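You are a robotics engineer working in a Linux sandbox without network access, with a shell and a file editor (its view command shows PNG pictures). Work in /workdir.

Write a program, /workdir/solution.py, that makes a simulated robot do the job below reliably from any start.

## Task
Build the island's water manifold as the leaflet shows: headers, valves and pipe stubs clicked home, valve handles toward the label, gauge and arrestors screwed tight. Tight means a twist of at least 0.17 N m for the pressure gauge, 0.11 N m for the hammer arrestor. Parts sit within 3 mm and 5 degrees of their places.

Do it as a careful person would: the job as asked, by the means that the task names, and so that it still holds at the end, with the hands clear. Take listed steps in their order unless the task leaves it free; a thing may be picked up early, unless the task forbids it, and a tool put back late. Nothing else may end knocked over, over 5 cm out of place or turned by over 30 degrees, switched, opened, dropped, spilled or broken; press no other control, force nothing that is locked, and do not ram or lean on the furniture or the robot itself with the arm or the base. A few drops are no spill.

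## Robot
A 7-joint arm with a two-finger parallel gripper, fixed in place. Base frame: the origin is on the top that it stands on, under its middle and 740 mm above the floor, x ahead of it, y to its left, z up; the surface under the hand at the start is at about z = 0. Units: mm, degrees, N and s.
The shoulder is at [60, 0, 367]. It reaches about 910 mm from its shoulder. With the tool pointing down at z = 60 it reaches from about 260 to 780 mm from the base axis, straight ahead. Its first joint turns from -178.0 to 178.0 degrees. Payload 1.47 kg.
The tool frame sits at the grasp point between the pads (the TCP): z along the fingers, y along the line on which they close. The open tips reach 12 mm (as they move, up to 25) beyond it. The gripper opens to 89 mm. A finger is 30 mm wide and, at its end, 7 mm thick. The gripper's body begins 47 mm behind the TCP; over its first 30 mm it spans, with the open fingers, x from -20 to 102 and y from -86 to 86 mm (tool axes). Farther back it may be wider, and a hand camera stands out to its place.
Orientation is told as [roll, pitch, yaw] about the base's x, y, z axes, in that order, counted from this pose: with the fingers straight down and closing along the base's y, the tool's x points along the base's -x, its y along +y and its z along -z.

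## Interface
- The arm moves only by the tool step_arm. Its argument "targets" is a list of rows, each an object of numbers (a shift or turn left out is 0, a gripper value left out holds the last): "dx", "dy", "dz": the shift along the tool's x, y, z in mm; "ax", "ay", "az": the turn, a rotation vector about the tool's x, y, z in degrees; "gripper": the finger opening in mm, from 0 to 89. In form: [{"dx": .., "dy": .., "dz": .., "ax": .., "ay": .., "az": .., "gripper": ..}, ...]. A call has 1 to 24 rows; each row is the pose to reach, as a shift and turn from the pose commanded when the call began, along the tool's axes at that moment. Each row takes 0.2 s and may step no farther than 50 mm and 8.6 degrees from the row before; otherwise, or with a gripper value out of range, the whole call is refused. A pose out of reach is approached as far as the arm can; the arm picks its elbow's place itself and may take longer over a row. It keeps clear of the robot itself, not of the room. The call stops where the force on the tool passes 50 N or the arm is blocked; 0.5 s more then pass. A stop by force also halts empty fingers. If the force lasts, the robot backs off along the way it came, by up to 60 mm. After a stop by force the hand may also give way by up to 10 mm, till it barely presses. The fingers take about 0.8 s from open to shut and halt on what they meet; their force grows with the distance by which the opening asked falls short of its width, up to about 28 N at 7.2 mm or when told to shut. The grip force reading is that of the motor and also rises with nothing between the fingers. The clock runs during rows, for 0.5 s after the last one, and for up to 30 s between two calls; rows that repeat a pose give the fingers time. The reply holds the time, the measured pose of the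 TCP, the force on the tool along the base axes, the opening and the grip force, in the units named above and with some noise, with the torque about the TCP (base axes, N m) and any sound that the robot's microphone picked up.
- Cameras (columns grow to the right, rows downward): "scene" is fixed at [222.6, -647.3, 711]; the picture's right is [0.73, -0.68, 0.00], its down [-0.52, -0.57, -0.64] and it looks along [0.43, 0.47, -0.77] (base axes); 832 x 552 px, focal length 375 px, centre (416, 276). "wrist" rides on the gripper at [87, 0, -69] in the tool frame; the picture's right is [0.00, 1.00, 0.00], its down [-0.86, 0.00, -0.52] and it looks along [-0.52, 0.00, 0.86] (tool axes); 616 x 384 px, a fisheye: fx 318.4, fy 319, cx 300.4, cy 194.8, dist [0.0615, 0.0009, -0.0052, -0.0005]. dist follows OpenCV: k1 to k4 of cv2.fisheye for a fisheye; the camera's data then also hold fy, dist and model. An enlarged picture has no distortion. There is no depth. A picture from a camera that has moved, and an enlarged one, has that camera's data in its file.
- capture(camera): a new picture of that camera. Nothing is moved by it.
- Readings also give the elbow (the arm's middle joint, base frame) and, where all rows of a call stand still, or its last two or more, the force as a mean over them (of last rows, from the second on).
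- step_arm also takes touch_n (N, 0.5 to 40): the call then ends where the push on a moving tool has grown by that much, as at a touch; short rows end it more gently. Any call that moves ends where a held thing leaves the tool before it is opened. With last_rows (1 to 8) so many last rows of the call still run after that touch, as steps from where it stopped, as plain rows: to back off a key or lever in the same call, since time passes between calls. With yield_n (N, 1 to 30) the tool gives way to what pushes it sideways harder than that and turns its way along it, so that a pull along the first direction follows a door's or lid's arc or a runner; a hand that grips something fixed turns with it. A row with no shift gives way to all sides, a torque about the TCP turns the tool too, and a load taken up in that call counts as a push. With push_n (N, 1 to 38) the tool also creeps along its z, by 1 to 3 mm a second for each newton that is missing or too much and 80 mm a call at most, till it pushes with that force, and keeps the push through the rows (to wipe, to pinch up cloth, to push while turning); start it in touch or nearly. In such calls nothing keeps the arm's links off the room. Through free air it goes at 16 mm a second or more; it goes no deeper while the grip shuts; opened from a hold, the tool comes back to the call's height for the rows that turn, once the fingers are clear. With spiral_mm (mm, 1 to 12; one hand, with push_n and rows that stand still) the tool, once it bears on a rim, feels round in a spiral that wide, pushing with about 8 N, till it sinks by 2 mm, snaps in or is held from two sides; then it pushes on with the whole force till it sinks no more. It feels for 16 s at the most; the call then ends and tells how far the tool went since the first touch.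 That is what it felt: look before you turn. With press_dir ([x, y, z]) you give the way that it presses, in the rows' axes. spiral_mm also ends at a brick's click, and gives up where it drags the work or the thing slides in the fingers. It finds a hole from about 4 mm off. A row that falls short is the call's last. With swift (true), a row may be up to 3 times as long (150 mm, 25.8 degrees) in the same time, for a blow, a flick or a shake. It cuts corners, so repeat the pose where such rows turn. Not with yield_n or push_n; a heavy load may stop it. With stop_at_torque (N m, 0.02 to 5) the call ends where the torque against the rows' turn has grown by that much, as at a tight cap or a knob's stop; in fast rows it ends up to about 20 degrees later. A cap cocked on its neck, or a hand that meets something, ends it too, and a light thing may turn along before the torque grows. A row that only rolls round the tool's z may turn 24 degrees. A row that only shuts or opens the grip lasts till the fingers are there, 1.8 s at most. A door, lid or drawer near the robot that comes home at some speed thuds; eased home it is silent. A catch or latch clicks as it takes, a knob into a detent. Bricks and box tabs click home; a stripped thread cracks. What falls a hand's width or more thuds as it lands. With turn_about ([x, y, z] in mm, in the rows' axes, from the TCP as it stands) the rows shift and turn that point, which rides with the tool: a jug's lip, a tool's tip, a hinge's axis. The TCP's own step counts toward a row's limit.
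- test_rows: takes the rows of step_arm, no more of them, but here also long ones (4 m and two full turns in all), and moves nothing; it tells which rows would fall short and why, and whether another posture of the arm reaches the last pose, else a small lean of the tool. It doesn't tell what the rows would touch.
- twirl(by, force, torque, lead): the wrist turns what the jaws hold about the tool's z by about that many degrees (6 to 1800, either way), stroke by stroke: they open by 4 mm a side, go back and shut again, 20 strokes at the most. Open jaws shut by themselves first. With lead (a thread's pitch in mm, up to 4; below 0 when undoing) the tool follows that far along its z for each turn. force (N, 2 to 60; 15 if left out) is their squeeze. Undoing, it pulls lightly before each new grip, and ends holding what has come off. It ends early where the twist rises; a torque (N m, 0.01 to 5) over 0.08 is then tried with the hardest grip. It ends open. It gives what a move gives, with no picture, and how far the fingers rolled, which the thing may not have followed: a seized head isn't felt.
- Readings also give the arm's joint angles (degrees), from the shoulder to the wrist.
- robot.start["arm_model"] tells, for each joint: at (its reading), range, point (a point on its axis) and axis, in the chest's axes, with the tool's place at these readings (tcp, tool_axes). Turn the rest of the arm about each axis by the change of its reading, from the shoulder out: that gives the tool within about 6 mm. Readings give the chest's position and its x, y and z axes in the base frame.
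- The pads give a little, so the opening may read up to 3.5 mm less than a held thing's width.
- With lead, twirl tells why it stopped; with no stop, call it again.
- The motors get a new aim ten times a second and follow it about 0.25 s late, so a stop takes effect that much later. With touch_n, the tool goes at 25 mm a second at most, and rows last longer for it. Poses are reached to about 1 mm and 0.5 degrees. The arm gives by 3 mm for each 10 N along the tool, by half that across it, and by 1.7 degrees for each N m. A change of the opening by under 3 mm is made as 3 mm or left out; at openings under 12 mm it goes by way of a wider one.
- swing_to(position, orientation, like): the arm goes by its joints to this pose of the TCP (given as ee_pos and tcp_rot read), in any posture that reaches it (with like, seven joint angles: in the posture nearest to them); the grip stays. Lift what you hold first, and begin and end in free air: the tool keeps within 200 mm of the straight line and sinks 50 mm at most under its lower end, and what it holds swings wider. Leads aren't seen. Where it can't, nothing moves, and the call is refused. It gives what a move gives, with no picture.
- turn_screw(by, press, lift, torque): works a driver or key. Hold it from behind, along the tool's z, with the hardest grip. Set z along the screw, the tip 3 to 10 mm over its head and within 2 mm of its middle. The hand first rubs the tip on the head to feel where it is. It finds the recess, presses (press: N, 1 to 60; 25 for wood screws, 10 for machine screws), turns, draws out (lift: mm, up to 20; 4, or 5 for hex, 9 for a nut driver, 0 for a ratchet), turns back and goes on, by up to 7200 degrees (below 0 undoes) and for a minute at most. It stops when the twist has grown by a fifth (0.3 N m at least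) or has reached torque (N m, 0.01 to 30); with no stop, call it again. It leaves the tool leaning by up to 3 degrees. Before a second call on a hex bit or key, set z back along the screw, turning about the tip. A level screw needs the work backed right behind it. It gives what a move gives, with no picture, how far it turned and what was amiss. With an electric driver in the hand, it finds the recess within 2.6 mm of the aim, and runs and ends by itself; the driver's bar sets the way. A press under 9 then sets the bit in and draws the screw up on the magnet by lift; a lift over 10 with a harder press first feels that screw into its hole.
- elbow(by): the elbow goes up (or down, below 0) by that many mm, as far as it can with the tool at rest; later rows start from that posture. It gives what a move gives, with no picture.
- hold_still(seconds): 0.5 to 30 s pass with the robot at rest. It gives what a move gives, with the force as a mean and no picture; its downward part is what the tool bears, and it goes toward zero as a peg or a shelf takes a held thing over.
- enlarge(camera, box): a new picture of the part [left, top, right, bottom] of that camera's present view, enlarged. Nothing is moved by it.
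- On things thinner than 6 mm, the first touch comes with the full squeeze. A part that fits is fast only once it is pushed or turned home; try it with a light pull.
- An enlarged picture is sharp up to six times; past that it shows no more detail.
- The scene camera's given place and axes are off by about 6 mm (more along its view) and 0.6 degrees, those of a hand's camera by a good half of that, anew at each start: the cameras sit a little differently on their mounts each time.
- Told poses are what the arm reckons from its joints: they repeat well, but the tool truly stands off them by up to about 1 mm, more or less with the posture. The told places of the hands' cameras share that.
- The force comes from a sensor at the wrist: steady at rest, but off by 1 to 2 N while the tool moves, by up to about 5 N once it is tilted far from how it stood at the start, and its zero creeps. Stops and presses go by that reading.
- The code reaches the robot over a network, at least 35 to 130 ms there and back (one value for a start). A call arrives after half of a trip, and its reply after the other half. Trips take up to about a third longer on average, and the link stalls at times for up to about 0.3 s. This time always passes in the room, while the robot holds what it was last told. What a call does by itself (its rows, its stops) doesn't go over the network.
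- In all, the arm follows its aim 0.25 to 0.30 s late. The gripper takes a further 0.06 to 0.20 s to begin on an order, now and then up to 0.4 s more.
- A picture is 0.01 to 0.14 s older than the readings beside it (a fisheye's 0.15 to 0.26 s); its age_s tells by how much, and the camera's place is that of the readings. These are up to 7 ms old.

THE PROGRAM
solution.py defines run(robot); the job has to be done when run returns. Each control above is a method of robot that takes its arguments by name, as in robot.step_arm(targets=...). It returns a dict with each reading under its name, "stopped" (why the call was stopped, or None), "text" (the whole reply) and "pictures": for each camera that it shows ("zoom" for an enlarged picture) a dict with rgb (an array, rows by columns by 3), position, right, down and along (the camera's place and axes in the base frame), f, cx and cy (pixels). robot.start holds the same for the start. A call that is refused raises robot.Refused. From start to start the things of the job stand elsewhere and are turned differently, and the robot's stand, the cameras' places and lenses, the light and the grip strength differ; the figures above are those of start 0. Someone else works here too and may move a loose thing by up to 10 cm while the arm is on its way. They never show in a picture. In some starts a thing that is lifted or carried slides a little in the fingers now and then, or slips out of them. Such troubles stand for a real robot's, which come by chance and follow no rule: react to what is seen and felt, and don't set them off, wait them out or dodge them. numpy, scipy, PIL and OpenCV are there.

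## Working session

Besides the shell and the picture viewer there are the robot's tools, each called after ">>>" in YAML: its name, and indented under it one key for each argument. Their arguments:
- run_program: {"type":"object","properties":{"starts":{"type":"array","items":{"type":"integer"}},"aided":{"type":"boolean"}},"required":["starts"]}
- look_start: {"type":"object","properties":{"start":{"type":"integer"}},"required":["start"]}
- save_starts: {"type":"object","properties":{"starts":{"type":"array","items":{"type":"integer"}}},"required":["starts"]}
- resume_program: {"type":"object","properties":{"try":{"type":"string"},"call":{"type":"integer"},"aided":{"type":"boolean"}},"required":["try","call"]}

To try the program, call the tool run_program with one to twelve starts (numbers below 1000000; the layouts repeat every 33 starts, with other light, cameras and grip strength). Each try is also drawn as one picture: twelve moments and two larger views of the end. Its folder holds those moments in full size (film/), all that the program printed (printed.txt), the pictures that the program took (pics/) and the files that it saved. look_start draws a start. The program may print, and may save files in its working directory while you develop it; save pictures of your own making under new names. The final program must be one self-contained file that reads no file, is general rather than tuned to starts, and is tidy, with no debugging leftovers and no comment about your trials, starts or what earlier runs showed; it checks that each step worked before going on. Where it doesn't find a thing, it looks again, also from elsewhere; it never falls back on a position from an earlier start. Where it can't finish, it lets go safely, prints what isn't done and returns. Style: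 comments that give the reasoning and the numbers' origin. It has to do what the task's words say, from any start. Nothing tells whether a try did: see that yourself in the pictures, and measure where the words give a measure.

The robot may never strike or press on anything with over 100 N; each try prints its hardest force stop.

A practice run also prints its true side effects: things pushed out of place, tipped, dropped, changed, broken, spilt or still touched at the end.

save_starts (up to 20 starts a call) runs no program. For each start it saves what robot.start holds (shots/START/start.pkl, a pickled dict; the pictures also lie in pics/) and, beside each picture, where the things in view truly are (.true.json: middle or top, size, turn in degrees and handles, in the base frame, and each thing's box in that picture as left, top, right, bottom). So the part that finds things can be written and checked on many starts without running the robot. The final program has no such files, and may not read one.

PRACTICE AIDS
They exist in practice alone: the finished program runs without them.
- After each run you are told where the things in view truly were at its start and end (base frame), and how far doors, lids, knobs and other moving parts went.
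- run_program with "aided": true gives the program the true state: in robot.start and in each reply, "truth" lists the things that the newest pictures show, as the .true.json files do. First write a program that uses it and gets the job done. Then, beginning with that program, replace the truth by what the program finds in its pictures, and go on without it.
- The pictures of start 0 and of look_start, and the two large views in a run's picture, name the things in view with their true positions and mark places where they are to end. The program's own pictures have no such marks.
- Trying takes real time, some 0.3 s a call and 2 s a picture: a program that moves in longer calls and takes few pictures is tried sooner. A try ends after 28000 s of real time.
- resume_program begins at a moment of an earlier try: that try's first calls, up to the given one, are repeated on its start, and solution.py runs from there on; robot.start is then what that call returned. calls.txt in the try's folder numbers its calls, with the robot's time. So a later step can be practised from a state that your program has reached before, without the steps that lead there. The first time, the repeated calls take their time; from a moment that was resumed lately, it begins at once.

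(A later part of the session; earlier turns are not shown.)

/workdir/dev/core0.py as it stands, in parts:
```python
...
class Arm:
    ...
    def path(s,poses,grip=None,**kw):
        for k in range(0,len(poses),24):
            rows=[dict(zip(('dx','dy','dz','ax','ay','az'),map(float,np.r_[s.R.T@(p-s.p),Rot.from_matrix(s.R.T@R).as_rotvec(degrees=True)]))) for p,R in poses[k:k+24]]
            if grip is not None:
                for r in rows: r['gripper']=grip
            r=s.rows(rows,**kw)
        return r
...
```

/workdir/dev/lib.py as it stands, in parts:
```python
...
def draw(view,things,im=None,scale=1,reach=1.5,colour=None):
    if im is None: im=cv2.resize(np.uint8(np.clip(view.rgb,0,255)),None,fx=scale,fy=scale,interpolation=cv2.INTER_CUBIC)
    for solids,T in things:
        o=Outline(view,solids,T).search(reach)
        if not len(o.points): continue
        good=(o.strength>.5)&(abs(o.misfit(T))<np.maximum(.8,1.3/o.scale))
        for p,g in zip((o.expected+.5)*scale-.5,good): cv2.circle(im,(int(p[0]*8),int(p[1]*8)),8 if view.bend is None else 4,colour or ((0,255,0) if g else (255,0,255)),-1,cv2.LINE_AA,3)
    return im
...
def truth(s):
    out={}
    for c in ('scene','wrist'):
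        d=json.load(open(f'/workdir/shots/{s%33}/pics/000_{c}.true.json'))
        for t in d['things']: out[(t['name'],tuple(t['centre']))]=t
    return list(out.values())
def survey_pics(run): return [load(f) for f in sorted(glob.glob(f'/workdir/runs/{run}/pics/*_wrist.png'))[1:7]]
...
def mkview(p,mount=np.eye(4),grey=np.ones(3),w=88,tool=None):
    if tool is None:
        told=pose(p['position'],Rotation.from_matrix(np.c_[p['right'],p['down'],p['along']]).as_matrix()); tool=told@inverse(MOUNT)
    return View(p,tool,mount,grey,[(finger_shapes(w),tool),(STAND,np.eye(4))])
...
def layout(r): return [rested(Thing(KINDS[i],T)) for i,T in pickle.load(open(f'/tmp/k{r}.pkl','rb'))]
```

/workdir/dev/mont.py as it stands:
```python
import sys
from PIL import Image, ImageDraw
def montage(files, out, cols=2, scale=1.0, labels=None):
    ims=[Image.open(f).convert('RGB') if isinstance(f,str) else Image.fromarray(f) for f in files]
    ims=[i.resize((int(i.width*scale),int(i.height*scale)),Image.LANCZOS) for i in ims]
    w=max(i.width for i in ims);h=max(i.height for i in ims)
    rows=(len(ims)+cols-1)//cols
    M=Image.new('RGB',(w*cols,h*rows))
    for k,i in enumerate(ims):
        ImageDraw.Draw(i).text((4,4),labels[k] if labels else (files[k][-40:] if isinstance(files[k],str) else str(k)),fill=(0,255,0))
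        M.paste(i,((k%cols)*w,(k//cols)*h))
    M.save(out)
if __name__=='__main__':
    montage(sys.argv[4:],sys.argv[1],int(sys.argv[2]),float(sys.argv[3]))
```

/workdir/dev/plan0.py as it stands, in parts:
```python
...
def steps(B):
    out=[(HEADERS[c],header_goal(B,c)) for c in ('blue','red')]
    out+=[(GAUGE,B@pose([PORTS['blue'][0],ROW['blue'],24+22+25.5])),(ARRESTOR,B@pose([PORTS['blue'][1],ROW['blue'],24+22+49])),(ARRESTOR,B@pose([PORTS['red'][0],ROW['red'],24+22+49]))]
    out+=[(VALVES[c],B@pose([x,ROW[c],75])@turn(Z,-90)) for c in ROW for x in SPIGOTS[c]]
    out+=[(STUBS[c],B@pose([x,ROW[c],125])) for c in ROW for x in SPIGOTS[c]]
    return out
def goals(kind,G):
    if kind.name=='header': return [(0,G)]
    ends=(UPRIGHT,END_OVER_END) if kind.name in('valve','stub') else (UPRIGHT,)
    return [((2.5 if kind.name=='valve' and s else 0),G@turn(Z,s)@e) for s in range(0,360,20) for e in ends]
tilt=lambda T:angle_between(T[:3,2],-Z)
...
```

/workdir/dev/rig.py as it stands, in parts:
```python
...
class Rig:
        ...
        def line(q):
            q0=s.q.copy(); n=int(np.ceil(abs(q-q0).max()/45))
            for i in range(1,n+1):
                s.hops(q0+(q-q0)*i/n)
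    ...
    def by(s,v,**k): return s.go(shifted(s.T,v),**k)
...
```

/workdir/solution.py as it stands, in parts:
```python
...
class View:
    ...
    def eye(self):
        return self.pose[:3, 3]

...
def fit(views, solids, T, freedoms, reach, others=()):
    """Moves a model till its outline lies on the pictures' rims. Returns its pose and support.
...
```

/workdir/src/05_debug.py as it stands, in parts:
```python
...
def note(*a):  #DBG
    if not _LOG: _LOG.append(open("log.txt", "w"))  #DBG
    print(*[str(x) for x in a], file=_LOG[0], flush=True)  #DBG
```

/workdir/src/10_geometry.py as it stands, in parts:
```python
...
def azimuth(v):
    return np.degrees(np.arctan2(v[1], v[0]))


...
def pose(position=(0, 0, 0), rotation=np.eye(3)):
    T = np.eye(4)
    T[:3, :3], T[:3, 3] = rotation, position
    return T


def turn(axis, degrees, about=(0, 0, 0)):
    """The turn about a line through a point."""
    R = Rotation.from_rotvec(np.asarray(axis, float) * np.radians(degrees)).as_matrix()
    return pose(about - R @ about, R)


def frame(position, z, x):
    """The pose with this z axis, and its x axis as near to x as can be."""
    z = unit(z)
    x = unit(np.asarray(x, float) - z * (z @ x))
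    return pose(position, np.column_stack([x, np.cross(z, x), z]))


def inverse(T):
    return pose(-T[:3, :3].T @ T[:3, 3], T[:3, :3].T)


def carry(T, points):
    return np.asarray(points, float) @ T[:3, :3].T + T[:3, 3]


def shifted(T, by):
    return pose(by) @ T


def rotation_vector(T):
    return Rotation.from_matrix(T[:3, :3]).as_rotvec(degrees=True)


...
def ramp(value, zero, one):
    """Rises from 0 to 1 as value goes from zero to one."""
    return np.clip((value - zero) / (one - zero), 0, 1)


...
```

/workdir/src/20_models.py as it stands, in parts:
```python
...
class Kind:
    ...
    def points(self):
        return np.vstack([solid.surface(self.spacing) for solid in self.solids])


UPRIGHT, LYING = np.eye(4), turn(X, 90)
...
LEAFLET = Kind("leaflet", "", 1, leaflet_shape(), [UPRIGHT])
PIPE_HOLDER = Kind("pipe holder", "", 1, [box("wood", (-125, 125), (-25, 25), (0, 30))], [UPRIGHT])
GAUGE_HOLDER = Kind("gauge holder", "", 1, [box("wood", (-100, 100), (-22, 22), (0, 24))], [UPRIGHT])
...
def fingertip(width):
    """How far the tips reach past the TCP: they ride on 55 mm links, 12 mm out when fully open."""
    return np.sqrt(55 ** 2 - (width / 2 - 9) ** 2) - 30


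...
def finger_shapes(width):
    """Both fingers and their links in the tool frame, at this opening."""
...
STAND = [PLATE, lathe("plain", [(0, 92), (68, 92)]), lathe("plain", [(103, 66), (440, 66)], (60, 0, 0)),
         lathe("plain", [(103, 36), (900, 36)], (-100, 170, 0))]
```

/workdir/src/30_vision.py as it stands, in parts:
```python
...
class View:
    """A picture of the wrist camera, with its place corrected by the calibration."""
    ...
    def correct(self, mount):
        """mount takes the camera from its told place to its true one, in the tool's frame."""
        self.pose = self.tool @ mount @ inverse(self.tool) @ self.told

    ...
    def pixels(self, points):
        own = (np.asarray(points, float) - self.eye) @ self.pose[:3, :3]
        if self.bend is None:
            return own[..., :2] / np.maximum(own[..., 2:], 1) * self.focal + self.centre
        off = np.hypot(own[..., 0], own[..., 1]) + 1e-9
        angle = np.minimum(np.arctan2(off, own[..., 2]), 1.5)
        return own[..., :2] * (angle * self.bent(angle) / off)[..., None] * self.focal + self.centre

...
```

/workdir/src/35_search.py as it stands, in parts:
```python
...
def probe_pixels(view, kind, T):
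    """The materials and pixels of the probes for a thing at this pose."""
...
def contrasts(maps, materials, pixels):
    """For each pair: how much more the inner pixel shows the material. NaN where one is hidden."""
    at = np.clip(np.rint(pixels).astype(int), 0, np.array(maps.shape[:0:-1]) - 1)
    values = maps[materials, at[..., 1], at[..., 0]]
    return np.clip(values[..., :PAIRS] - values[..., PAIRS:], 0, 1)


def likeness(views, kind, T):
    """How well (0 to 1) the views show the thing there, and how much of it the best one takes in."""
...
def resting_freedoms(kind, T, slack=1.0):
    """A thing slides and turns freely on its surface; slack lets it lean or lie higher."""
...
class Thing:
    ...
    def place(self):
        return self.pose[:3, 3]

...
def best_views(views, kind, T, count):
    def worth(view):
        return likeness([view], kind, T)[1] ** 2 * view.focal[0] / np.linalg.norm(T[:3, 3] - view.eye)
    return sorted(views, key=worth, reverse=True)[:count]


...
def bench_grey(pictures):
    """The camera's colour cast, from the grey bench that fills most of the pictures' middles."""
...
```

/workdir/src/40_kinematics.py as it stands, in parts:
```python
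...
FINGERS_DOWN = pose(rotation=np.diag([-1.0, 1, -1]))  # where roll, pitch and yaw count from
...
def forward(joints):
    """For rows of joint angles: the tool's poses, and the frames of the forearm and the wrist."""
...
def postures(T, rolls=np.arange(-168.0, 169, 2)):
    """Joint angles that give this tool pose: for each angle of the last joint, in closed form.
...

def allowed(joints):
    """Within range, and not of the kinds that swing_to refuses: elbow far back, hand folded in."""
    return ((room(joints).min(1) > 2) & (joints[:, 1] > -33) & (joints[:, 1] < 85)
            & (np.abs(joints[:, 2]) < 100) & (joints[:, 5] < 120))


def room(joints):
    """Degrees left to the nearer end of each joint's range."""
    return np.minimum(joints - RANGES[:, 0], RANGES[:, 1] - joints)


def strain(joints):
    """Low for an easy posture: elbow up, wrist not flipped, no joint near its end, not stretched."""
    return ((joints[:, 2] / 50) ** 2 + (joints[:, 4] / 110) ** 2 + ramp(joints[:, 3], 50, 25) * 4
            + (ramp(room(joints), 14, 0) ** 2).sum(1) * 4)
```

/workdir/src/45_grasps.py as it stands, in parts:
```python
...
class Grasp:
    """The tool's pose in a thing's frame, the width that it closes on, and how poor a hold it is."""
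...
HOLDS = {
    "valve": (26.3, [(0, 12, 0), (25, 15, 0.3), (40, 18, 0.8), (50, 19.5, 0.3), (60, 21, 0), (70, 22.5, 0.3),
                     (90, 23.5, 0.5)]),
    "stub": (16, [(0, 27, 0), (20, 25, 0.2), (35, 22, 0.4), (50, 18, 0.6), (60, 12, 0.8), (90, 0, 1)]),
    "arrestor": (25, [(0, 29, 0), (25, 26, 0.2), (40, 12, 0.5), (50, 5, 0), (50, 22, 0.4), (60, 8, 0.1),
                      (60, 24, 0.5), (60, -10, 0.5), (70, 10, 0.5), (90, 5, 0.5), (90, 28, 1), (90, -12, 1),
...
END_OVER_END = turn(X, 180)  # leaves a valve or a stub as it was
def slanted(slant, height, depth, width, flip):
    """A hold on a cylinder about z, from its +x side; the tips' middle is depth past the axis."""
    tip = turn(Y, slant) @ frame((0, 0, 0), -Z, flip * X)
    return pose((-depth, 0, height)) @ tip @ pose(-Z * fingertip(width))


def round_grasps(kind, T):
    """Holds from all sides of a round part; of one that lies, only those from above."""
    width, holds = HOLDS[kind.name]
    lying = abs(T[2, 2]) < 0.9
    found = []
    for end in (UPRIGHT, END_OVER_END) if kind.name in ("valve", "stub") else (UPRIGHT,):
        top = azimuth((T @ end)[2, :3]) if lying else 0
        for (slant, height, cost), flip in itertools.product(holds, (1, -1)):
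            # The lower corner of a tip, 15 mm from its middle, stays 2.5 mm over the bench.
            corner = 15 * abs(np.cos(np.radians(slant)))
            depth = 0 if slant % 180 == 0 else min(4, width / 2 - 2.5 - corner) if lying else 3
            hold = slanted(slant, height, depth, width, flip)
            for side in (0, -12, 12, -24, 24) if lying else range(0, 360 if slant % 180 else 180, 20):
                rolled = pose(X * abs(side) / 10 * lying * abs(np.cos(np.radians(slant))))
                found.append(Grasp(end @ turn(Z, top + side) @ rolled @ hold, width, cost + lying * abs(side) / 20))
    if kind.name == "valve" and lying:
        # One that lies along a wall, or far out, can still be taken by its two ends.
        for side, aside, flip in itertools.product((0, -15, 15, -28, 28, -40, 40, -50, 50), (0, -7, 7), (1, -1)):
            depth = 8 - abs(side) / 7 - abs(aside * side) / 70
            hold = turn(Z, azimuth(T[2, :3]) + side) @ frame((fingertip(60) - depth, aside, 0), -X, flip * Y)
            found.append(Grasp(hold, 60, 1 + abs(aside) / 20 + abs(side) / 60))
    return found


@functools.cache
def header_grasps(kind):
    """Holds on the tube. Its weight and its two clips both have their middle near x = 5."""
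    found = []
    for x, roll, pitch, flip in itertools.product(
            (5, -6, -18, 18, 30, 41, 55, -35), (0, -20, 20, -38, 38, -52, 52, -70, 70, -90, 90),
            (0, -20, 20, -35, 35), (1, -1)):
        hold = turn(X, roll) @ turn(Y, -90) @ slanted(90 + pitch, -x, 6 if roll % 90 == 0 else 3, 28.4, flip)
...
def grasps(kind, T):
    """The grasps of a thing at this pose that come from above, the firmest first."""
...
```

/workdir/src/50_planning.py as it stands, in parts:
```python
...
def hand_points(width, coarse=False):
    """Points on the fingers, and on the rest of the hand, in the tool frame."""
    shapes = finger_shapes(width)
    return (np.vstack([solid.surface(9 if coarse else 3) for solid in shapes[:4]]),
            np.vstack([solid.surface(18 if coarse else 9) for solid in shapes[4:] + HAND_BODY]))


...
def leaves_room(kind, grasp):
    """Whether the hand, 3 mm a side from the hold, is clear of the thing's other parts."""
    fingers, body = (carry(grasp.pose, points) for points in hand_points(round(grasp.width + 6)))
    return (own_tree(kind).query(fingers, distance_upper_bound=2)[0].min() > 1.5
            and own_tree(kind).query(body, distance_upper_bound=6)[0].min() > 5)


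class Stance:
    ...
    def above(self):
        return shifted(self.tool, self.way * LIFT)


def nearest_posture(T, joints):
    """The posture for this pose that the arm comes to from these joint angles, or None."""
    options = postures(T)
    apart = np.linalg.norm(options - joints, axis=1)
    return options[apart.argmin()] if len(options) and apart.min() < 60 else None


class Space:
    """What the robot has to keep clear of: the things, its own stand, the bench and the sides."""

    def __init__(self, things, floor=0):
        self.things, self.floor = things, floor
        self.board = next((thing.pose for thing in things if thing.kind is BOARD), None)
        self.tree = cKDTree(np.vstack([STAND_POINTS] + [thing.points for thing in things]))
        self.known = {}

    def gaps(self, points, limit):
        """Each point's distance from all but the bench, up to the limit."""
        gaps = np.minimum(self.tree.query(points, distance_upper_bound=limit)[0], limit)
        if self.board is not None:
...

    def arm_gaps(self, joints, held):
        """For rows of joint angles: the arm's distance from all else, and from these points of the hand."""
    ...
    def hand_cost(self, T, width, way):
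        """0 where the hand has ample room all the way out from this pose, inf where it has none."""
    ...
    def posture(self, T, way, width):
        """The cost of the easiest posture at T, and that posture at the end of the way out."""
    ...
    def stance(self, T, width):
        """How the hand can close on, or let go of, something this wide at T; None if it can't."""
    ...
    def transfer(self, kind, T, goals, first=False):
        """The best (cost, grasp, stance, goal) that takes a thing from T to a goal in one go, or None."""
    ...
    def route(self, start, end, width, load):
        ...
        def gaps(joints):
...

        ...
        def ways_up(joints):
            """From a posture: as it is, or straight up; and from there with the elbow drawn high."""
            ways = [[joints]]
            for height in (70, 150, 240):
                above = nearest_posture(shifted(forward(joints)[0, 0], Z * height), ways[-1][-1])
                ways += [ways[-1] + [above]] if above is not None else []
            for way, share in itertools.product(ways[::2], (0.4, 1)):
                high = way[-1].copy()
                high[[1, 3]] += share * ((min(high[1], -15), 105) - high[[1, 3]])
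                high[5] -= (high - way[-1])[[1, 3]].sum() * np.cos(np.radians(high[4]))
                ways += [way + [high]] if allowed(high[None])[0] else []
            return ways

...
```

```bash
cd /workdir; cat > /tmp/t.py <<'E'
from lib import *
sys.argv=sys.argv[:1]; exec(open('/workdir/dev/plan0.py').read())
things=layout(119); B=things[0].pose; kind,G=steps(B)[0]; t=[t for t in things if t.kind is kind][0]
S=Space([o for o in things if o is not t]); b=S.transfer(kind,t.pose,goals(kind,G)); put=S.put(b[1],goals(kind,G),b[2].joints)
print(b[2].joints,put[2].joints)
held=np.vstack(hand_points(28,True)+(carry(inverse(b[1].pose),kind.points[::4]),))
for q in np.linspace(b[2].joints,put[2].joints,12):
    T=forward(q)[0,0]; print(T[:3,3],S.gaps(carry(T,held),40).min().round(1),S.arm_gaps(q,held).round(1))
things=layout(100); B=things[0].pose; st=steps(B)
for kind,G in st[:5]:
    t=[t for t in things if t.kind is kind and not t.built][0]; t.pose,t.built=G,True
kind,G=st[5]; S=Space(things)
for sl,h in ((50,19.5),(60,21),(70,22.5)):
  for flip in (1,-1):
    T=G@turn(Z,90)@slanted(sl,h,3,26.3,flip); Q=postures(T)
    print(sl,flip,T[:3,2],S.hand_cost(T,37,Z),S.posture(T,Z,37),Q[strain(Q).argmin()] if len(Q) else None)
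for r,pl in ((121,(217,-796)),(102,(408,-732))):
    things=layout(r); t=min(things,key=lambda t:np.linalg.norm(t.place[:2]-pl)); S=Space([o for o in things if o is not t]); S0=Space([])
    for g in grasps(t.kind,t.pose):
        T=t.pose@g.pose; Q=postures(T)
        if len(Q): print(r,g.width,round(tilt(T)),Q[strain(Q).argmin()].round(),S0.hand_cost(T,round(g.width+6),Z).__round__(1),S.hand_cost(T,round(g.width+6),Z).__round__(1))
E
dev/py /tmp/t.py | cut -c1-200 | head -70
```

```text
[ -17.4   12.8   20.2  145.3  -11.2   23.1 -168. ] [-54.6 -13.    1.2 170.5   0.7  22.5  36. ]
[449.9  29.8 109.8] 23.8 [58.]
[439.   -7.8 112.7] 0.8 [58.]
[424.8 -42.8 115.6] 1.3 [58.]
[407.6 -75.1 118.4] 40.0 [58.]
[ 387.9 -104.4  121.2] 40.0 [58.]
[ 366.  -130.3  123.7] 40.0 [58.]
[ 342.5 -152.8  125.9] 40.0 [58.]
[ 317.7 -171.7  127.8] 40.0 [58.]
[ 292.3 -187.1  129.2] 8.6 [58.]
[ 266.7 -198.9  130.2] 6.1 [55.6]
[ 241.4 -207.3  130.8] 28.7 [44.7]
[ 216.8 -212.5  130.8] 40.0 [34.2]
50 1 [ 0.   0.8 -0.6] inf (np.float64(0.0612450644969425), array([-58.7,  -7.3,  -0.4, 155.8,  23.7,  78.2,  16. ])) [-59.1   7.6   1.6 155.8  27.   64.4  10. ]
50 -1 [ 0.   0.8 -0.6] 0.0 (np.float64(0.9722517014500603), array([ -95.1,   -8.9,   36.5,  155.4,   27.3,   80.4, -168. ])) [-102.7   10.4   43.4  156.4   20.2   61.6 -164. ]
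60 1 [ 0.   0.9 -0.5] inf (np.float64(0.05945898042751647), array([-57.9,   3.9,  -4.1, 149.6,  24.4,  84.1,  12. ])) [-65.   18.    3.9 148.3  25.4  71.6   8. ]
60 -1 [ 0.   0.9 -0.5] 0.0 (np.float64(0.5501239043677529), array([ -94.1,    4.5,   31.9,  149.8,   22.7,   83. , -166. ])) [ -99.5   22.2   35.8  149.2   14.8   67.5 -162. ]
70 1 [ 0.   0.9 -0.3] inf (np.float64(0.052874801799610176), array([-67.1,  14.5,   3. , 143.6,  23.9,  89.6,  10. ])) [-65.8  28.1   2.4 140.8  24.7  79.5   6. ]
70 -1 [ 0.   0.9 -0.3] 0.005882410458169493 (np.float64(0.3789323704467199), array([ -95.9,   16.8,   31. ,  144.1,   19.2,   86.8, -164. ])) [ -95.7   32.3   29.3  141.8   13.    74.7 -162. ]
121 26.3 32 [-71.  78.  -8.  53. -24.  25.  78.] inf inf
121 26.3 32 [ -71.   78.   -8.   53.  -24.   25. -102.] inf inf
121 26.3 41 [-66.  78. -15.  56. -41.  22. 100.] inf inf
121 26.3 41 [-66.  78. -15.  56. -41.  22. -80.] inf inf
121 26.3 23 [-73.  82.  -7.  42.  -4.  35.  58.] inf inf
121 26.3 23 [ -73.   82.   -7.   42.   -4.   35. -122.] inf inf
121 26.3 38 [-70.  75. -12.  65. -13.   5.  76.] inf inf
121 26.3 38 [ -70.   75.  -12.   65.  -13.    5. -104.] inf inf
121 26.3 31 [-77.  75.  -1.  61.   1.  14.  52.] inf inf
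121 26.3 31 [ -77.   75.   -1.   61.    1.   14. -128.] inf inf
121 26.3 46 [-65.  76. -23.  63. -49.   4. 120.] inf inf
121 26.3 46 [-65.  76. -23.  63. -49.   4. -60.] inf inf
121 26.3 51 [-64.  79. -16.  55. -63.  26. 122.] inf inf
121 26.3 51 [-64.  79. -16.  55. -63.  26. -58.] inf inf
121 26.3 54 [-66.  76. -16.  60. -84.  18. 150.] inf inf
121 26.3 54 [-66.  76. -16.  60. -84.  18. -30.] inf inf
102 26.3 38 [ -74.   77.   12.   57.   32.   17. -106.] inf inf
102 26.3 38 [-74.  77.  12.  57.  32.  17.  74.] inf inf
102 26.3 31 [-70.  77.   6.  56.  11.  18. -80.] inf inf
102 26.3 31 [-70.  77.   6.  56.  11.  18. 100.] inf inf
102 60 40 [-52.  83. -21.  50. -20.  19.  62.] 0.0 inf
102 60 40 [ -52.   83.  -21.   50.  -20.   19. -118.] inf inf
102 26.3 46 [ -77.   78.   13.   54.   53.   24. -128.] inf inf
102 26.3 46 [-77.  78.  13.  54.  53.  24.  52.] inf inf
102 60 40 [-56.  80. -13.  52. -37.  20.  72.] 0.0 inf
102 60 40 [ -56.   80.  -13.   52.  -37.   20. -108.] inf inf
102 60 40 [-51.  82. -22.  50. -17.  19.  60.] 0.0 inf
102 60 40 [ -51.   82.  -22.   50.  -17.   19. -120.] 0.0 inf
102 60 50 [-55.  81. -15.  52. -65.  18. 100.] 0.0 inf
102 60 50 [-55.  81. -15.  52. -65.  18. -80.] inf inf
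102 60 50 [-52.  80. -20.  55. -62.  15. 102.] inf inf
102 60 50 [-52.  80. -20.  55. -62.  15. -78.] inf inf
102 60 50 [-53.  80. -19.  54. -59.  16.  98.] 0.0 inf
102 60 50 [-53.  80. -19.  54. -59.  16. -82.] inf inf
102 26.3 54 [ -82.   83.   20.   50.   57.   32. -138.] inf inf
102 26.3 54 [-82.  83.  20.  50.  57.  32.  42.] inf inf
```

```bash
cd /workdir; python3 - <<'E'
p='/workdir/src/45_grasps.py'
s=open(p).read()
a=s.index('def round_grasps'); b=s.index('@functools.cache\ndef header_grasps')
s=s[:a]+'''def round_grasps(kind, T):
    """Holds from all sides of a round part; of one that lies, only those from above."""
    width, holds = HOLDS[kind.name]
    ends = (UPRIGHT, END_OVER_END) if kind.name in ("valve", "stub") else (UPRIGHT,)
    holds = list(itertools.product(ends, holds, (1, -1)))
    if abs(T[2, 2]) > 0.9:
        return [Grasp(end @ turn(Z, side) @ slanted(slant, height, 3 if slant % 180 else 0, width, flip), width, cost)
                for end, (slant, height, cost), flip in holds for side in range(0, 360 if slant % 180 else 180, 20)]
    found = []

    def add(end, side, hold, width, cost, spare):
        """Draws the hold back, by spare at most, till the fingers stay 2.2 mm over the bench."""
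        turned = end @ turn(Z, azimuth((T @ end)[2, :3]) + side)
        tips = np.vstack([solid.corners for opening in (width, width + 8) for solid in finger_shapes(opening)])
        back = max(0, 2.2 - carry(T @ turned @ hold, tips)[:, 2].min()) / (T @ turned)[2, 0]
        if back < spare:
            found.append(Grasp(turned @ pose(X * back) @ hold, width, cost + 2 * ramp(spare - back, 7, 0)))

    for (end, (slant, height, cost), flip), side in itertools.product(holds, (0, -10, 10, -20, 20, -30, 30)):
        # The lower corner of a tip, 15 mm from its middle, has to pass the axis by 2 mm.
        spare = 2 + 15 * abs(np.cos(np.radians(slant)))
        add(end, side, slanted(slant, height, 4, width, flip), width, cost + abs(side) / 30, spare + 5 * (slant == 90))
    if kind.name == "valve":
        # One that lies along a wall, or far out, can still be taken by its two ends.
        for side, aside, flip in itertools.product(range(-48, 49, 8), (0, -7, 7, -13, 13), (1, -1)):
            hold = frame((fingertip(60) - 8, aside, 0), -X, flip * Y)
            add(UPRIGHT, side, hold, 60, 1 + abs(aside) / 15 + abs(side) / 60, 14)
    return found


'''+s[b:]
s=s.replace("spare + 5 * (slant == 90))","spare)").replace("cost + 2 * ramp(spare - back, 7, 0)","cost + 2 * ramp(back / spare, 0.5, 1)")
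open(p,'w').write(s)
E
cat > /tmp/t.py <<'E'
from lib import *
sys.argv=sys.argv[:1]; exec(open('/workdir/dev/plan0.py').read())
things=layout(100); B=things[0].pose; st=steps(B)
for kind,G in st[:5]:
    t=[t for t in things if t.kind is kind and not t.built][0]; t.pose,t.built=G,True
kind,G=st[5]
for t in things:
  if t.kind is kind:
    S=Space([o for o in things if o is not t]); print(t.place)
    for g in grasps(kind,t.pose)[:12]:
        p=S.stance(t.pose@g.pose,g.width); put=S.put(g,[x for x in goals(kind,G) if x[0]==0])
        print(' ',round(g.cost,1),g.pose[:3,2],g.pose[:3,0],leaves_room(kind,g),p and (round(p.cost,1),p.joints.round()),put and (round(put[0],1),put[2].joints.round()))
for r,pl in ((121,(217,-796)),(102,(408,-732))):
    things=layout(r); t=min(things,key=lambda t:np.linalg.norm(t.place[:2]-pl)); S=Space([o for o in things if o is not t]); S0=Space([o for o in things if o.kind.name in('pipe holder',)])
    for S_ in (S,S0):
        print(r,[(g.width,round(tilt(t.pose@g.pose)),round(float(g.cost+s.cost),1)) for g in grasps(t.kind,t.pose) for s in [S_.stance(t.pose@g.pose,g.width)] if s and leaves_room(t.kind,g)])
E
dev/py /tmp/t.py | cut -c1-230 | sed 's/np.float64//g;s/array//g' | head -70
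```

```text
[ 141.8 -550.3   13.1]
  0.0 [-0.  -0.9 -0.5] [ 0.   0.5 -0.9] True None None
  0.0 [-0.  -0.9 -0.5] [-0.  -0.5  0.9] True None ((0.6), ([ -97.,    3.,   33.,  151.,   24.,   83., -166.]))
  0.0 [-0.  -0.9  0.5] [0.  0.5 0.9] True None None
  0.0 [-0.  -0.9  0.5] [-0.  -0.5 -0.9] True None None
  0.3 [-0.  -0.8 -0.6] [ 0.   0.6 -0.8] True None None
  0.3 [-0.  -0.8 -0.6] [-0.  -0.6  0.8] True None ((1.0), ([ -98.,  -10.,   38.,  156.,   29.,   81., -168.]))
  0.3 [-0.  -0.9 -0.3] [ 0.   0.3 -0.9] True None None
  0.3 [-0.  -0.9 -0.3] [-0.  -0.3  0.9] True None ((0.4), ([ -99.,   16.,   32.,  146.,   20.,   86., -164.]))
  0.3 [-0.  -0.8  0.6] [0.  0.6 0.8] True None None
  0.3 [-0.  -0.8  0.6] [-0.  -0.6 -0.8] True None None
  0.3 [-0.  -0.9  0.3] [0.  0.3 0.9] True ((0.0), ([ -90.,   55.,    8.,   71.,    0.,   73., -160.])) None
  0.3 [-0.  -0.9  0.3] [-0.  -0.3 -0.9] True ((0.0), ([-84.,  54.,  -1.,  71.,   8.,  74.,  16.])) None
[ 345.4 -406.4   13.1]
  0.0 [-0.  -0.9 -0.5] [ 0.   0.5 -0.9] True None None
  0.0 [-0.  -0.9 -0.5] [-0.  -0.5  0.9] True None ((0.6), ([ -97.,    3.,   33.,  151.,   24.,   83., -166.]))
  0.0 [-0.  -0.9  0.5] [0.  0.5 0.9] True ((0.1), ([-81.,  26.,  12., 147., -32., -21.,  -2.])) None
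  0.0 [-0.  -0.9  0.5] [-0.  -0.5 -0.9] True ((0.1), ([-88.,  27.,  21., 149., -19., -20., 166.])) None
  0.3 [-0.  -0.8 -0.6] [ 0.   0.6 -0.8] True None None
  0.3 [-0.  -0.8 -0.6] [-0.  -0.6  0.8] True None ((1.0), ([ -98.,  -10.,   38.,  156.,   29.,   81., -168.]))
  0.3 [-0.  -0.9 -0.3] [ 0.   0.3 -0.9] True None None
  0.3 [-0.  -0.9 -0.3] [-0.  -0.3  0.9] True None ((0.4), ([ -99.,   16.,   32.,  146.,   20.,   86., -164.]))
  0.3 [-0.  -0.8  0.6] [0.  0.6 0.8] True ((0.1), ([-75.,  32.,   3., 150., -32., -41.,  -4.])) None
  0.3 [-0.  -0.8  0.6] [-0.  -0.6 -0.8] True ((0.1), ([-86.,  33.,  16., 151., -25., -38., 166.])) None
  0.3 [-0.  -0.9  0.3] [0.  0.3 0.9] True ((0.1), ([-85.,  23.,  22., 144., -17.,  -3., -12.])) None
  0.3 [-0.  -0.9  0.3] [-0.  -0.3 -0.9] True ((0.1), ([-83.,  23.,  23., 144.,  -7.,  -3., 160.])) None
[  91.9 -256.6   13.1]
  0.0 [-0.  -0.9 -0.5] [ 0.   0.5 -0.9] True None None
  0.0 [-0.  -0.9 -0.5] [-0.  -0.5  0.9] True None ((0.6), ([ -97.,    3.,   33.,  151.,   24.,   83., -166.]))
  0.0 [-0.  -0.9  0.5] [0.  0.5 0.9] True ((0.3), ([-52.,  19., -26., 139.,   5.,  54., 168.])) None
  0.0 [-0.  -0.9  0.5] [-0.  -0.5 -0.9] True ((0.0), ([-79.,  17.,   0., 139.,  -5.,  54.,  -4.])) None
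  0.3 [-0.  -0.8 -0.6] [ 0.   0.6 -0.8] True None None
  0.3 [-0.  -0.8 -0.6] [-0.  -0.6  0.8] True None ((1.0), ([ -98.,  -10.,   38.,  156.,   29.,   81., -168.]))
  0.3 [-0.  -0.9 -0.3] [ 0.   0.3 -0.9] True ((4.1), ([ -56.,   -4.,  -23.,  167.,  154.,    3., -162.])) None
  0.3 [-0.  -0.9 -0.3] [-0.  -0.3  0.9] True None ((0.4), ([ -99.,   16.,   32.,  146.,   20.,   86., -164.]))
  0.3 [-0.  -0.8  0.6] [0.  0.6 0.8] True ((0.3), ([-46.,  29., -31., 129.,  10.,  67., 164.])) None
  0.3 [-0.  -0.8  0.6] [-0.  -0.6 -0.8] True ((0.0), ([-77.,  25.,  -1., 129.,  -4.,  66.,  -4.])) None
  0.3 [-0.  -0.9  0.3] [0.  0.3 0.9] True ((0.2), ([-46.,  11., -32., 148.,   5.,  42., 168.])) None
  0.3 [-0.  -0.9  0.3] [-0.  -0.3 -0.9] True ((0.0), ([-75.,   9.,  -5., 148.,  -3.,  42.,  -6.])) None
121 [(26.3, 31, 2.4), (26.3, 22, 4.6)]
121 [(26.3, 31, 0.4), (26.3, 22, 2.8), (26.3, 22, 2.8), (26.3, 41, 1.1), (26.3, 51, 4.3), (26.3, 36, 2.5), (26.3, 28, 2.3), (26.3, 28, 2.3), (26.3, 44, 4.7)]
102 []
102 [(60, 40, 1.9), (60, 40, 3.3), (26.3, 36, 2.7), (26.3, 36, 2.7), (26.3, 28, 2.4), (26.3, 28, 2.4), (60, 48, 3.9), (60, 32, 3.6), (60, 48, 4.0), (26.3, 44, 4.6), (26.3, 44, 4.6), (60, 48, 3.8), (60, 40, 3.8), (60, 32, 4.3), (60
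```

```bash
cd /workdir; cat > /tmp/t.py <<'E'
from lib import *
sys.argv=sys.argv[:1]; exec(open('/workdir/dev/plan0.py').read())
things=layout(119); B=things[0].pose; kind,G=steps(B)[0]; t=[t for t in things if t.kind is kind][0]
S=Space([o for o in things if o is not t]); b=S.transfer(kind,t.pose,goals(kind,G)); put=S.put(b[1],goals(kind,G),b[2].joints)
held=np.vstack(hand_points(28,True)+(carry(inverse(b[1].pose),kind.points[::4]),))
for q in (b[2].joints,put[2].joints):
    print(q)
    for h in (70,150,240): print('  ',nearest_posture(shifted(forward(q)[0,0],Z*h),q))
    high=q.copy(); high[[1,3]]=(min(high[1],-15),105); high[5]-=(high-q)[[1,3]].sum()*np.cos(np.radians(high[4])); print(high,allowed(high[None]))
    for p in np.linspace(q,high,8):
        T=forward(p)[0,0]; print('    ',T[:3,3],S.gaps(carry(T,held),40).min().round(1),S.arm_gaps(p,held).round(1))
E
dev/py /tmp/t.py | cut -c1-200
```

```text
[ -17.4   12.8   20.2  145.3  -11.2   23.1 -168. ]
   None
   None
   None
[ -17.4  -15.    20.2  105.   -11.2   89.9 -168. ] [ True]
     [449.9  29.8 109.8] 23.8 [58.]
     [477.1  16.  153.7] 8.6 [58.]
     [496.9   3.7 204. ] 1.6 [58.]
     [508.3  -6.7 259.3] 2.0 [58.]
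     [510.4 -14.8 317.9] 28.6 [58.]
     [502.6 -20.2 378.3] 40.0 [58.]
     [484.8 -22.6 438.6] 40.0 [58.]
     [457.  -22.1 496.9] 40.0 [58.]
[-54.6 -13.    1.2 170.5   0.7  22.5  36. ]
   [-54.4 -30.    0.9 167.3   0.7  42.6  36. ]
   None
   None
[-54.6 -15.    1.2 105.    0.7  90.   36. ] [ True]
     [ 216.8 -212.5  130.8] 40.0 [34.2]
     [ 243.4 -247.1  168.7] 40.0 [58.]
     [ 265.8 -276.1  213.6] 40.0 [58.]
     [ 283.5 -298.6  264.3] 40.0 [58.]
     [ 295.8 -314.   319.3] 40.0 [58.]
     [ 302.3 -321.7  377.1] 40.0 [58.]
     [ 303.  -321.6  436. ] 40.0 [58.]
     [ 297.7 -313.5  494.3] 40.0 [58.]
```

```bash
cd /workdir; python3 - <<'E'
p='/workdir/src/50_planning.py'
s=open(p).read()
a=s.index('def nearest_posture'); b=s.index('class Space')
s=s[:a]+s[b:]
open(p,'w').write(s)
p='/workdir/src/40_kinematics.py'
s=open(p).read()
s=s.replace('''def allowed(joints):''','''def nearest_posture(T, joints):
    """The posture that the arm comes to when it moves from these joint angles to T, or None."""
    joints = np.array(joints, float)
    for _ in range(25):
        tools = forward(joints + np.vstack([np.zeros(7), 0.01 * np.eye(7)]))[0]
        turns = Rotation.from_matrix(T[:3, :3] @ tools[:, :3, :3].transpose(0, 2, 1)).as_rotvec()
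        misses = np.hstack([T[:3, 3] - tools[:, :3, 3], 300 * turns])
        if np.linalg.norm(misses[0]) < 0.1:
            return joints if allowed(joints[None])[0] else None
        slopes = (misses[0] - misses[1:]) / 0.01 * ramp(room(joints), 1, 12)[:, None]
        step = slopes @ np.linalg.solve(slopes.T @ slopes + 0.02 * np.eye(6), misses[0])
        joints += step * ramp(room(joints), 1, 12) / max(1, np.abs(step).max() / 6)
    return None


def allowed(joints):''')
open(p,'w').write(s)
E
cat > src/60_arm.py <<'E'

# ---------------------------------------------------------------------------------------------
# Driving the arm
# ---------------------------------------------------------------------------------------------

class Setback(Exception):
    """A step has not worked; the hand is to get clear, and the step is to be tried afresh."""


class Arm:
    """The robot's controls in terms of poses, with the latest readings."""

    def __init__(self, robot):
        self.robot = robot
        self.mount, self.grey = np.eye(4), np.ones(3)
        self.snaps = 0
        self.read(robot.start)

    def read(self, reply):
        turned = Rotation.from_euler("xyz", reply["tcp_rot"], degrees=True).as_matrix()
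        self.tool = pose(reply["ee_pos"], turned) @ FINGERS_DOWN
        self.joints = np.array(reply["joint angles"], float)
        self.force = np.array(reply.get("mean force") or reply["force"], float)
        self.torque, self.width = np.array(reply["torque"], float), reply["width"]
        self.stopped = reply.get("stopped")
        self.snaps += "snap" in str(reply.get("heard"))

    def call(self, control, **arguments):
        reply = getattr(self.robot, control)(**arguments)
        self.read(reply)
        trace(self, control, arguments, reply)  #DBG
        return reply

    def rest(self):
        self.call("hold_still", seconds=0.5)

    def grip(self, width):
        self.call("step_arm", targets=[{"gripper": float(np.clip(width, 0, 89))}])

    def move(self, T, step=30, **options):
        """Goes straight to T in rows of this length; ends early where the robot stops the call."""
        while True:
            way = inverse(self.tool) @ T
            whole = np.r_[way[:3, 3], rotation_vector(way)]
            count = int(max(np.linalg.norm(whole[:3]) / step, np.linalg.norm(whole[3:]) / 6)) + 1
            rows = [dict(zip(("dx", "dy", "dz", "ax", "ay", "az"), (whole * (i + 1) / count).tolist()))
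                    for i in range(min(count, 24))]
            before = self.tool
            self.call("step_arm", targets=rows, **options)
            if count <= 24 or self.stopped or np.abs(self.tool - before).max() < 1:
                return

    def shift(self, by, step=30, **options):
        self.move(shifted(self.tool, by), step, **options)

    def miss(self, T):
        """How far the tool is from T, in mm; a degree counts as 2 mm."""
        way = inverse(self.tool) @ T
        return max(np.linalg.norm(way[:3, 3]), 2 * np.linalg.norm(rotation_vector(way)))

    def settle(self, T):
        """Goes to a pose in free air near things, feeling its way, and mends what it misses by."""
        for _ in range(3):
            self.move(T, 5, touch_n=6)
            if self.miss(T) < 0.7:
                return
        if self.miss(T) > 3:
            raise Setback("the hand was held up on its way")

    def hop(self, joints, halvings=4):
        """With a load, swing_to refuses a path that tilts the tool much; half of it tilts less."""
        T = forward(joints)[0, 0]
        angles = Rotation.from_matrix((T @ FINGERS_DOWN)[:3, :3]).as_euler("xyz", degrees=True)
        try:
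            self.call("swing_to", position=T[:3, 3].tolist(), orientation=angles.tolist(), like=joints.tolist())
        except self.robot.Refused as refusal:
            note("   refused", self.joints, joints, str(refusal)[:90])  #DBG
            if halvings and np.abs(joints - self.joints).max() > 8:
                self.hop((self.joints + joints) / 2, halvings - 1)
                self.hop(joints, halvings - 1)
            else:
                self.move(T)
        if self.miss(T) > 25:
            raise Setback("the arm did not get where it was sent")

    def follow(self, route, holding):
        """Goes through these postures in hops that are short enough to keep to the planned path."""
        width = self.width
        for end in route:
            start = self.joints
            count = int(np.abs(end - start).max() / (35 if holding else 50)) + 1
            for joints in np.linspace(start, end, count + 1)[1:]:
                if np.abs(joints - self.joints).max() > 1.5:
                    self.hop(joints)
                if holding and self.width < width - 6:
                    raise Setback("the part slipped out of the fingers")

    def look(self, point=None, radius=None):
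        """A view from the wrist: the whole picture, or what lies within the radius of a point."""
        self.rest()  # the fisheye's picture is up to 0.26 s old
        hiders = [(finger_shapes(round(self.width)), self.tool), (STAND, np.eye(4))]
        if point is None:
            picture = self.robot.capture(camera="wrist")["pictures"]["wrist"]
        else:
            lens = self.lens
            lens.tool, lens.told = self.tool, self.tool @ self.seat
            lens.correct(self.mount)
            half = np.clip(lens.focal[0] * np.arctan(radius / np.linalg.norm(point - lens.eye)), 32, lens.size[1] / 2)
            middle = np.clip(lens.pixels(point), half, lens.size - half)
            corners = np.r_[middle - half, middle + half].astype(int).tolist()
            picture = self.robot.enlarge(camera="wrist", box=corners)["pictures"]["zoom"]
        return View(picture, self.tool, self.mount, self.grey, hiders)
E
python3 - <<'E'
p='/workdir/src/60_arm.py'
s=open(p).read()
s=s.replace('''        self.read(robot.start)
''','''        self.read(robot.start)
        self.lens = View(robot.start["pictures"]["wrist"], self.tool, self.mount, self.grey, [])
''')
s=s.replace('''            lens = self.lens
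            lens.tool, lens.told = self.tool, self.tool @ self.seat
            lens.correct(self.mount)
            half = np.clip(lens.focal[0] * np.arctan(radius / np.linalg.norm(point - lens.eye)), 32, lens.size[1] / 2)
''','''            # The camera rides on the tool, so the first picture's lens serves for any pose.
            lens, point = self.lens, carry(self.lens.tool @ inverse(self.mount) @ inverse(self.tool), point)
            half = np.clip(lens.focal[0] * np.arctan(radius / np.linalg.norm(point - lens.eye)), 32, lens.size[1] / 2)
''')
open(p,'w').write(s)
E
export OMP_NUM_THREADS=1 OPENBLAS_NUM_THREADS=1; (timeout 550 dev/py dev/plan0.py 102 106 > /tmp/a.txt 2>&1 &) ; timeout 550 dev/py dev/plan0.py 119 121; cat /tmp/a.txt; head -c 600 runs/028_start0/pics/237_zoom.json
```

```text
119 [ 257. -214.] h0.4/0rNone(3s) [red header [471. 120.] 2.8 w28.4 tilt 20->56 at [  17. -493.   25.] 29s] g0.5/20r1 a1.1/60r2 a3.8/60r1 v0.6/60r2 v0.7/60r2 v3.3/70sr3 v3.3/60sr2 v2.2/50r2 51s
121 [ 255. -261.] h0.1/0r1 [red header [567. 142.] 2.5 w28.4 tilt 20->56 at [ 555. -120.   25.] 15s] g0.4/20r1 a0.6/60r1 a0.4/50r1 v0.9/70r2 v2.8/60sr2 v3.1/60r2 v0.4/60r3 v1.3/60r2 28s
102 [ 256. -212.] h0.4/0 out[array([ 0.,  0., 26.]), array([ 12.5, -21.7,  26. ])]r2 h0.1/0r2 g0.6/20r1 a1.4/50r1 a0.5/50r3 v0.4/60r1 v1.2/60r1 [blue valve [ 408. -732.] NONE 1s] v1.2/70r2 [red valve [ 502. -540.] 1.4 w26.3 tilt 10->13 at [  45. -522.   14.] 1s] 11s
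106 [295.  67.] h1.1/20 out[array([ 0.,  0., 12.]), array([45. , 77.9, 12. ])]r3(4s) [red header [ 86. 348.] 3.0 w28.4 tilt 20->56 at [322. 463.  25.] 21s] g0.6/20r1 a1.0/60r2 a0.9/50r1 v1.1/60r2 v0.5/60r2 v0.5/60r1 v1.0/60r2 [red valve [285. -99.] 2.7 w60 tilt 0->3 at [ 325. -301.   14.] 2s] 38shead: cannot open 'runs/028_start0/pics/237_zoom.json' for reading: No such file or directory
```

```bash
cd /workdir; cat > /tmp/t.py <<'E'
from lib import *
sys.argv=sys.argv[:1]; exec(open('/workdir/dev/plan0.py').read())
things=layout(119); B=things[0].pose; kind,G=steps(B)[0]; t=[t for t in things if t.kind is kind][0]
S=Space([o for o in things if o is not t]); b=S.transfer(kind,t.pose,goals(kind,G)); put=S.put(b[1],goals(kind,G),b[2].joints)
held=np.vstack(hand_points(28,True)+(carry(inverse(b[1].pose),kind.points[::4]),))
def show(a,b):
    print([ (int(S.gaps(carry(forward(p)[0,0],held),40).min()),int(S.arm_gaps(p,held)[0])) for p in np.linspace(a,b,12)])
for q in (b[2].joints,put[2].joints):
    print(q); p=q
    for h in (70,150,240):
        n=nearest_posture(shifted(forward(q)[0,0],Z*h),p); print('  ',n)
        if n is not None: show(p,n); p=n
E
dev/py /tmp/t.py | cut -c1-200; ls runs/028_start0/pics; cat runs/028_start0/pics/*zoom.json | head -c 700
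```

```text
[ -18.3   12.9   20.9  145.3  -11.7   23.1 -167.7]
   None
   None
   None
[-44.8 -13.1 -10.6 170.4  -6.2  22.6  40.7]
   [-45.6 -30.3  -9.2 167.3  -6.8  42.9  41.5]
[(40, 34), (40, 34), (40, 35), (40, 35), (40, 36), (40, 37), (40, 38), (40, 40), (40, 41), (40, 38), (40, 30), (40, 23)]
   None
   None
260_zoom.json
260_zoom.png
262_zoom.json
262_zoom.png
264_zoom.json
264_zoom.png
266_zoom.json
266_zoom.png
268_zoom.json
268_zoom.png
270_zoom.json
270_zoom.png
272_zoom.json
272_zoom.png
275_zoom.json
275_zoom.png
277_zoom.json
277_zoom.png
279_zoom.json
279_zoom.png
280_zoom.json
280_zoom.png
{"position": [222.6, -647.3, 711.0], "right": [0.7345, -0.6787, 0.0], "down": [-0.5223, -0.5652, -0.6385], "along": [0.4333, 0.4689, -0.7696], "f": 4139.4, "cx": 2574.3, "cy": -209.8, "age_s": 0.047}{"position": [222.6, -647.3, 711.0], "right": [0.7345, -0.6787, 0.0], "down": [-0.5223, -0.5652, -0.6385], "along": [0.4333, 0.4689, -0.7696], "f": 4139.4, "cx": 2574.3, "cy": -209.8, "age_s": 0.05}{"position": [222.6, -647.3, 711.0], "right": [0.7345, -0.6787, 0.0], "down": [-0.5223, -0.5652, -0.6385], "along": [0.4333, 0.4689, -0.7696], "f": 4139.4, "cx": 2574.3, "cy": -209.8, "age_s": 0.02}{"position": [222.6, -647.3, 711.0], "right": [0.7345, -0.6787, 0.0], "down": [-0.5223, -0.5652, -0.6385]
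```

```bash
cd /workdir; cat > /tmp/t.py <<'E'
from lib import *
joints=np.array([ -18.3,12.9,20.9,145.3,-11.7,23.1,-167.7]); T=shifted(forward(joints)[0,0],Z*70)
for _ in range(8):
        tools = forward(joints + np.vstack([np.zeros(7), 0.01 * np.eye(7)]))[0]
        turns = Rotation.from_matrix(T[:3, :3] @ tools[:, :3, :3].transpose(0, 2, 1)).as_rotvec()
        misses = np.hstack([T[:3, 3] - tools[:, :3, 3], 300 * turns]); print(joints,misses[0])
        slopes = (misses[0] - misses[1:]) / 0.01 * ramp(room(joints), 1, 12)[:, None]
        step = slopes @ np.linalg.solve(slopes.T @ slopes + 0.02 * np.eye(6), misses[0])
        joints += step * ramp(room(joints), 1, 12) / max(1, np.abs(step).max() / 6)
print(postures(T)[:12])
E
dev/py /tmp/t.py | cut -c1-200
```

```text
[ -18.3   12.9   20.9  145.3  -11.7   23.1 -167.7] [ 0.  0. 70.  0.  0.  0.]
[ -21.6    7.6   25.1  145.7   -7.    27.8 -171.1] [ 1.8 -0.5 43.   0.2 -0.5 -0.5]
[ -24.4    4.9   28.4  145.4   -4.8   30.5 -172.7] [ 1.7 -0.4 28.   0.6 -0.5 -0.4]
[ -28.     3.3   32.1  145.1   -3.7   32.3 -173.4] [ 1.3 -0.3 18.6  1.2 -0.5 -0.2]
[ -33.2    2.2   37.5  144.8   -3.    33.7 -173.7] [ 0.7 -0.3 11.2  1.9 -0.6  0.3]
[ -39.1    1.5   43.5  144.5   -2.6   34.7 -173.8] [-0.1 -0.6  6.1  2.5 -0.6  0.8]
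[ -45.     1.2   49.5  144.2   -2.4   35.3 -173.9] [-0.9 -0.9  3.   2.7 -0.7  1.2]
[ -51.     1.2   55.5  144.    -2.4   35.6 -173.9] [-1.5 -1.1  1.6  2.3 -0.7  1.2]
[[  59.9   77.5  -92.6  119.4 -102.2  -86.2  -60. ]
 [  59.9   70.7  -89.1  118.9 -106.7  -80.1  -58. ]
 [  59.5   65.4  -86.2  118.4 -110.5  -75.5  -56. ]
 [  59.    61.1  -83.6  117.9 -113.8  -71.8  -54. ]
 [  58.3   57.3  -81.1  117.4 -116.8  -68.7  -52. ]
 [  57.4   54.1  -78.7  116.9 -119.6  -66.   -50. ]
 [  56.5   51.2  -76.4  116.5 -122.3  -63.7  -48. ]
 [  55.5   48.6  -74.1  116.  -125.   -61.7  -46. ]
 [  54.4   46.3  -71.7  115.6 -127.5  -59.8  -44. ]
 [  53.2   44.1  -69.4  115.2 -129.9  -58.2  -42. ]
 [  51.9   42.2  -67.1  114.8 -132.3  -56.8  -40. ]
 [  50.6   40.4  -64.6  114.4 -134.7  -55.5  -38. ]]
```

```bash
cd /workdir; python3 - <<'E'
p='/workdir/src/40_kinematics.py'
s=open(p).read()
a=s.index('def nearest_posture'); b=s.index('def allowed')
s=s[:a]+'''def nearest_posture(T, joints, tolerance=0.3):
    """The posture that the arm comes to when it moves from these joint angles to T, or None."""
    joints = np.array(joints, float)
    for _ in range(20):
        tools = forward(joints + np.vstack([np.zeros(7), 0.01 * np.eye(7)]))[0]
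        turns = Rotation.from_matrix(T[:3, :3] @ tools[:, :3, :3].transpose(0, 2, 1)).as_rotvec()
        misses = np.hstack([T[:3, 3] - tools[:, :3, 3], 300 * turns])
        if np.linalg.norm(misses[0]) < tolerance:
            return joints if allowed(joints[None])[0] else None
        free = ramp(room(joints), 3, 12)  # a joint near its end takes no part
        slopes = (misses[0] - misses[1:]) / 0.01 * free[:, None]
        step = free * (slopes @ np.linalg.solve(slopes.T @ slopes + 0.1 * tolerance * np.eye(6), misses[0]))
        joints += step / max(1, np.abs(step).max() / 4)
    return None


'''+s[b:]
s=s.replace("(ramp(room(joints), 14, 0) ** 2).sum(1) * 4)","(ramp(room(joints), 22, 0) ** 2).sum(1) * 3)")
open(p,'w').write(s)
p='/workdir/src/50_planning.py'
s=open(p).read()
s=s.replace("above = nearest_posture(shifted(forward(joints)[0, 0], Z * height), ways[-1][-1])","above = nearest_posture(shifted(forward(joints)[0, 0], Z * height), ways[-1][-1], 20)")
open(p,'w').write(s)
E
export OMP_NUM_THREADS=1 OPENBLAS_NUM_THREADS=1; timeout 550 dev/py dev/plan0.py 119 & 
cat > /tmp/t.py <<'E'
from lib import *
import time,lib
for r in ('106','121','111'):
    P=survey_pics('007_start'+r); g=bench_grey([p['rgb'] for p in P]); V=[mkview(p,grey=g) for p in P]
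    K=layout(r); B=K[0].pose
    tr=[t for t in truth(int(r)) if 'leaflet' in t['name']]; print(r,tr[:1])
    T0=B@pose([0,225,-18])
    if tr: T0=pose([*tr[0]['centre'][:2],0])@turn(Z,tr[0]['yaw'])@pose([0,-96,0])
    T,met=fit(best_views(V,LEAFLET,T0,3),LEAFLET.solids,T0,resting_freedoms(LEAFLET,T0),30)
    print(T[:3,3],met,likeness(V,LEAFLET,T),[np.round(likeness([v],LEAFLET,T),2) for v in V])
    ims=[]
    for v in best_views(V,LEAFLET,T0,2):
        im=draw(v,[(LEAFLET.solids,T)]); m,px=probe_pixels(v,LEAFLET,T); c=contrasts(v.maps,m,px)
        for a,b,cc in zip(px[:PAIRS],px[PAIRS:],c): cv2.line(im,tuple(np.int32(a)),tuple(np.int32(b)),(255,255,0) if cc>.5 else (255,0,0) if cc>=0 else (0,0,255),1)
        ims.append(im)
    Image.fromarray(np.hstack(ims)).save(f'/tmp/l{r}.png')
Image.fromarray(np.vstack([np.array(Image.open(f'/tmp/l{r}.png')) for r in ('106','121','111')])).save('/tmp/a.png')
E
dev/py /tmp/t.py | cut -c1-300; wait
```

```text
106 [{'name': 'manifold leaflet', 'centre': [527.0, 292.0, 133.0], 'size': [420.0, 193.0, 265.0], 'yaw': -45.0, 'tilt': 0, 'foot_top_z': [0.0, 265.0], 'box': [183, 37, 638, 417]}]
[461.1 228.1   0.2] 0.7562165164148861 (np.float64(0.5255934509133107), np.float64(0.953125)) [array([0.7, 0.5]), array([0.5, 0.9]), array([0.4, 0.9]), array([0.9, 0.5]), array([0.8, 0.2]), array([0., 0.])]
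121 []
[ 462.3 -249.6    0.4] 0.8036532717017125 (np.float64(0.5100358194192401), np.float64(0.90625)) [array([0.8, 0.3]), array([0.7, 0.6]), array([0.4, 0.9]), array([0.4, 0.8]), array([0.6, 0.4]), array([0., 0.])]
111 [{'name': 'manifold leaflet', 'centre': [571.0, -308.0, 133.0], 'size': [420.0, 193.0, 265.0], 'yaw': -90.0, 'tilt': 0, 'foot_top_z': [0.0, 265.0], 'box': [-83, 104, 228, 375]}]
[ 474.1 -310.1    0. ] 0.8287950847792394 (np.float64(0.6162817603128522), np.float64(0.828125)) [array([0.9, 0.3]), array([0.7, 0.6]), array([0.6, 0.8]), array([0.5, 0.7]), array([0.8, 0.2]), array([0., 0.])]
119 [ 257. -214.] h0.8/0r4(4s) [red header [471. 120.] 2.8 w28.4 tilt 20->56 at [  17. -493.   25.] 28s] g0.6/35r1 a1.1/60r2 a3.9/60r1 v0.9/60r2 v0.7/60r2 v3.5/70sr3 v3.3/60sr1 v2.2/50r2 52s
```

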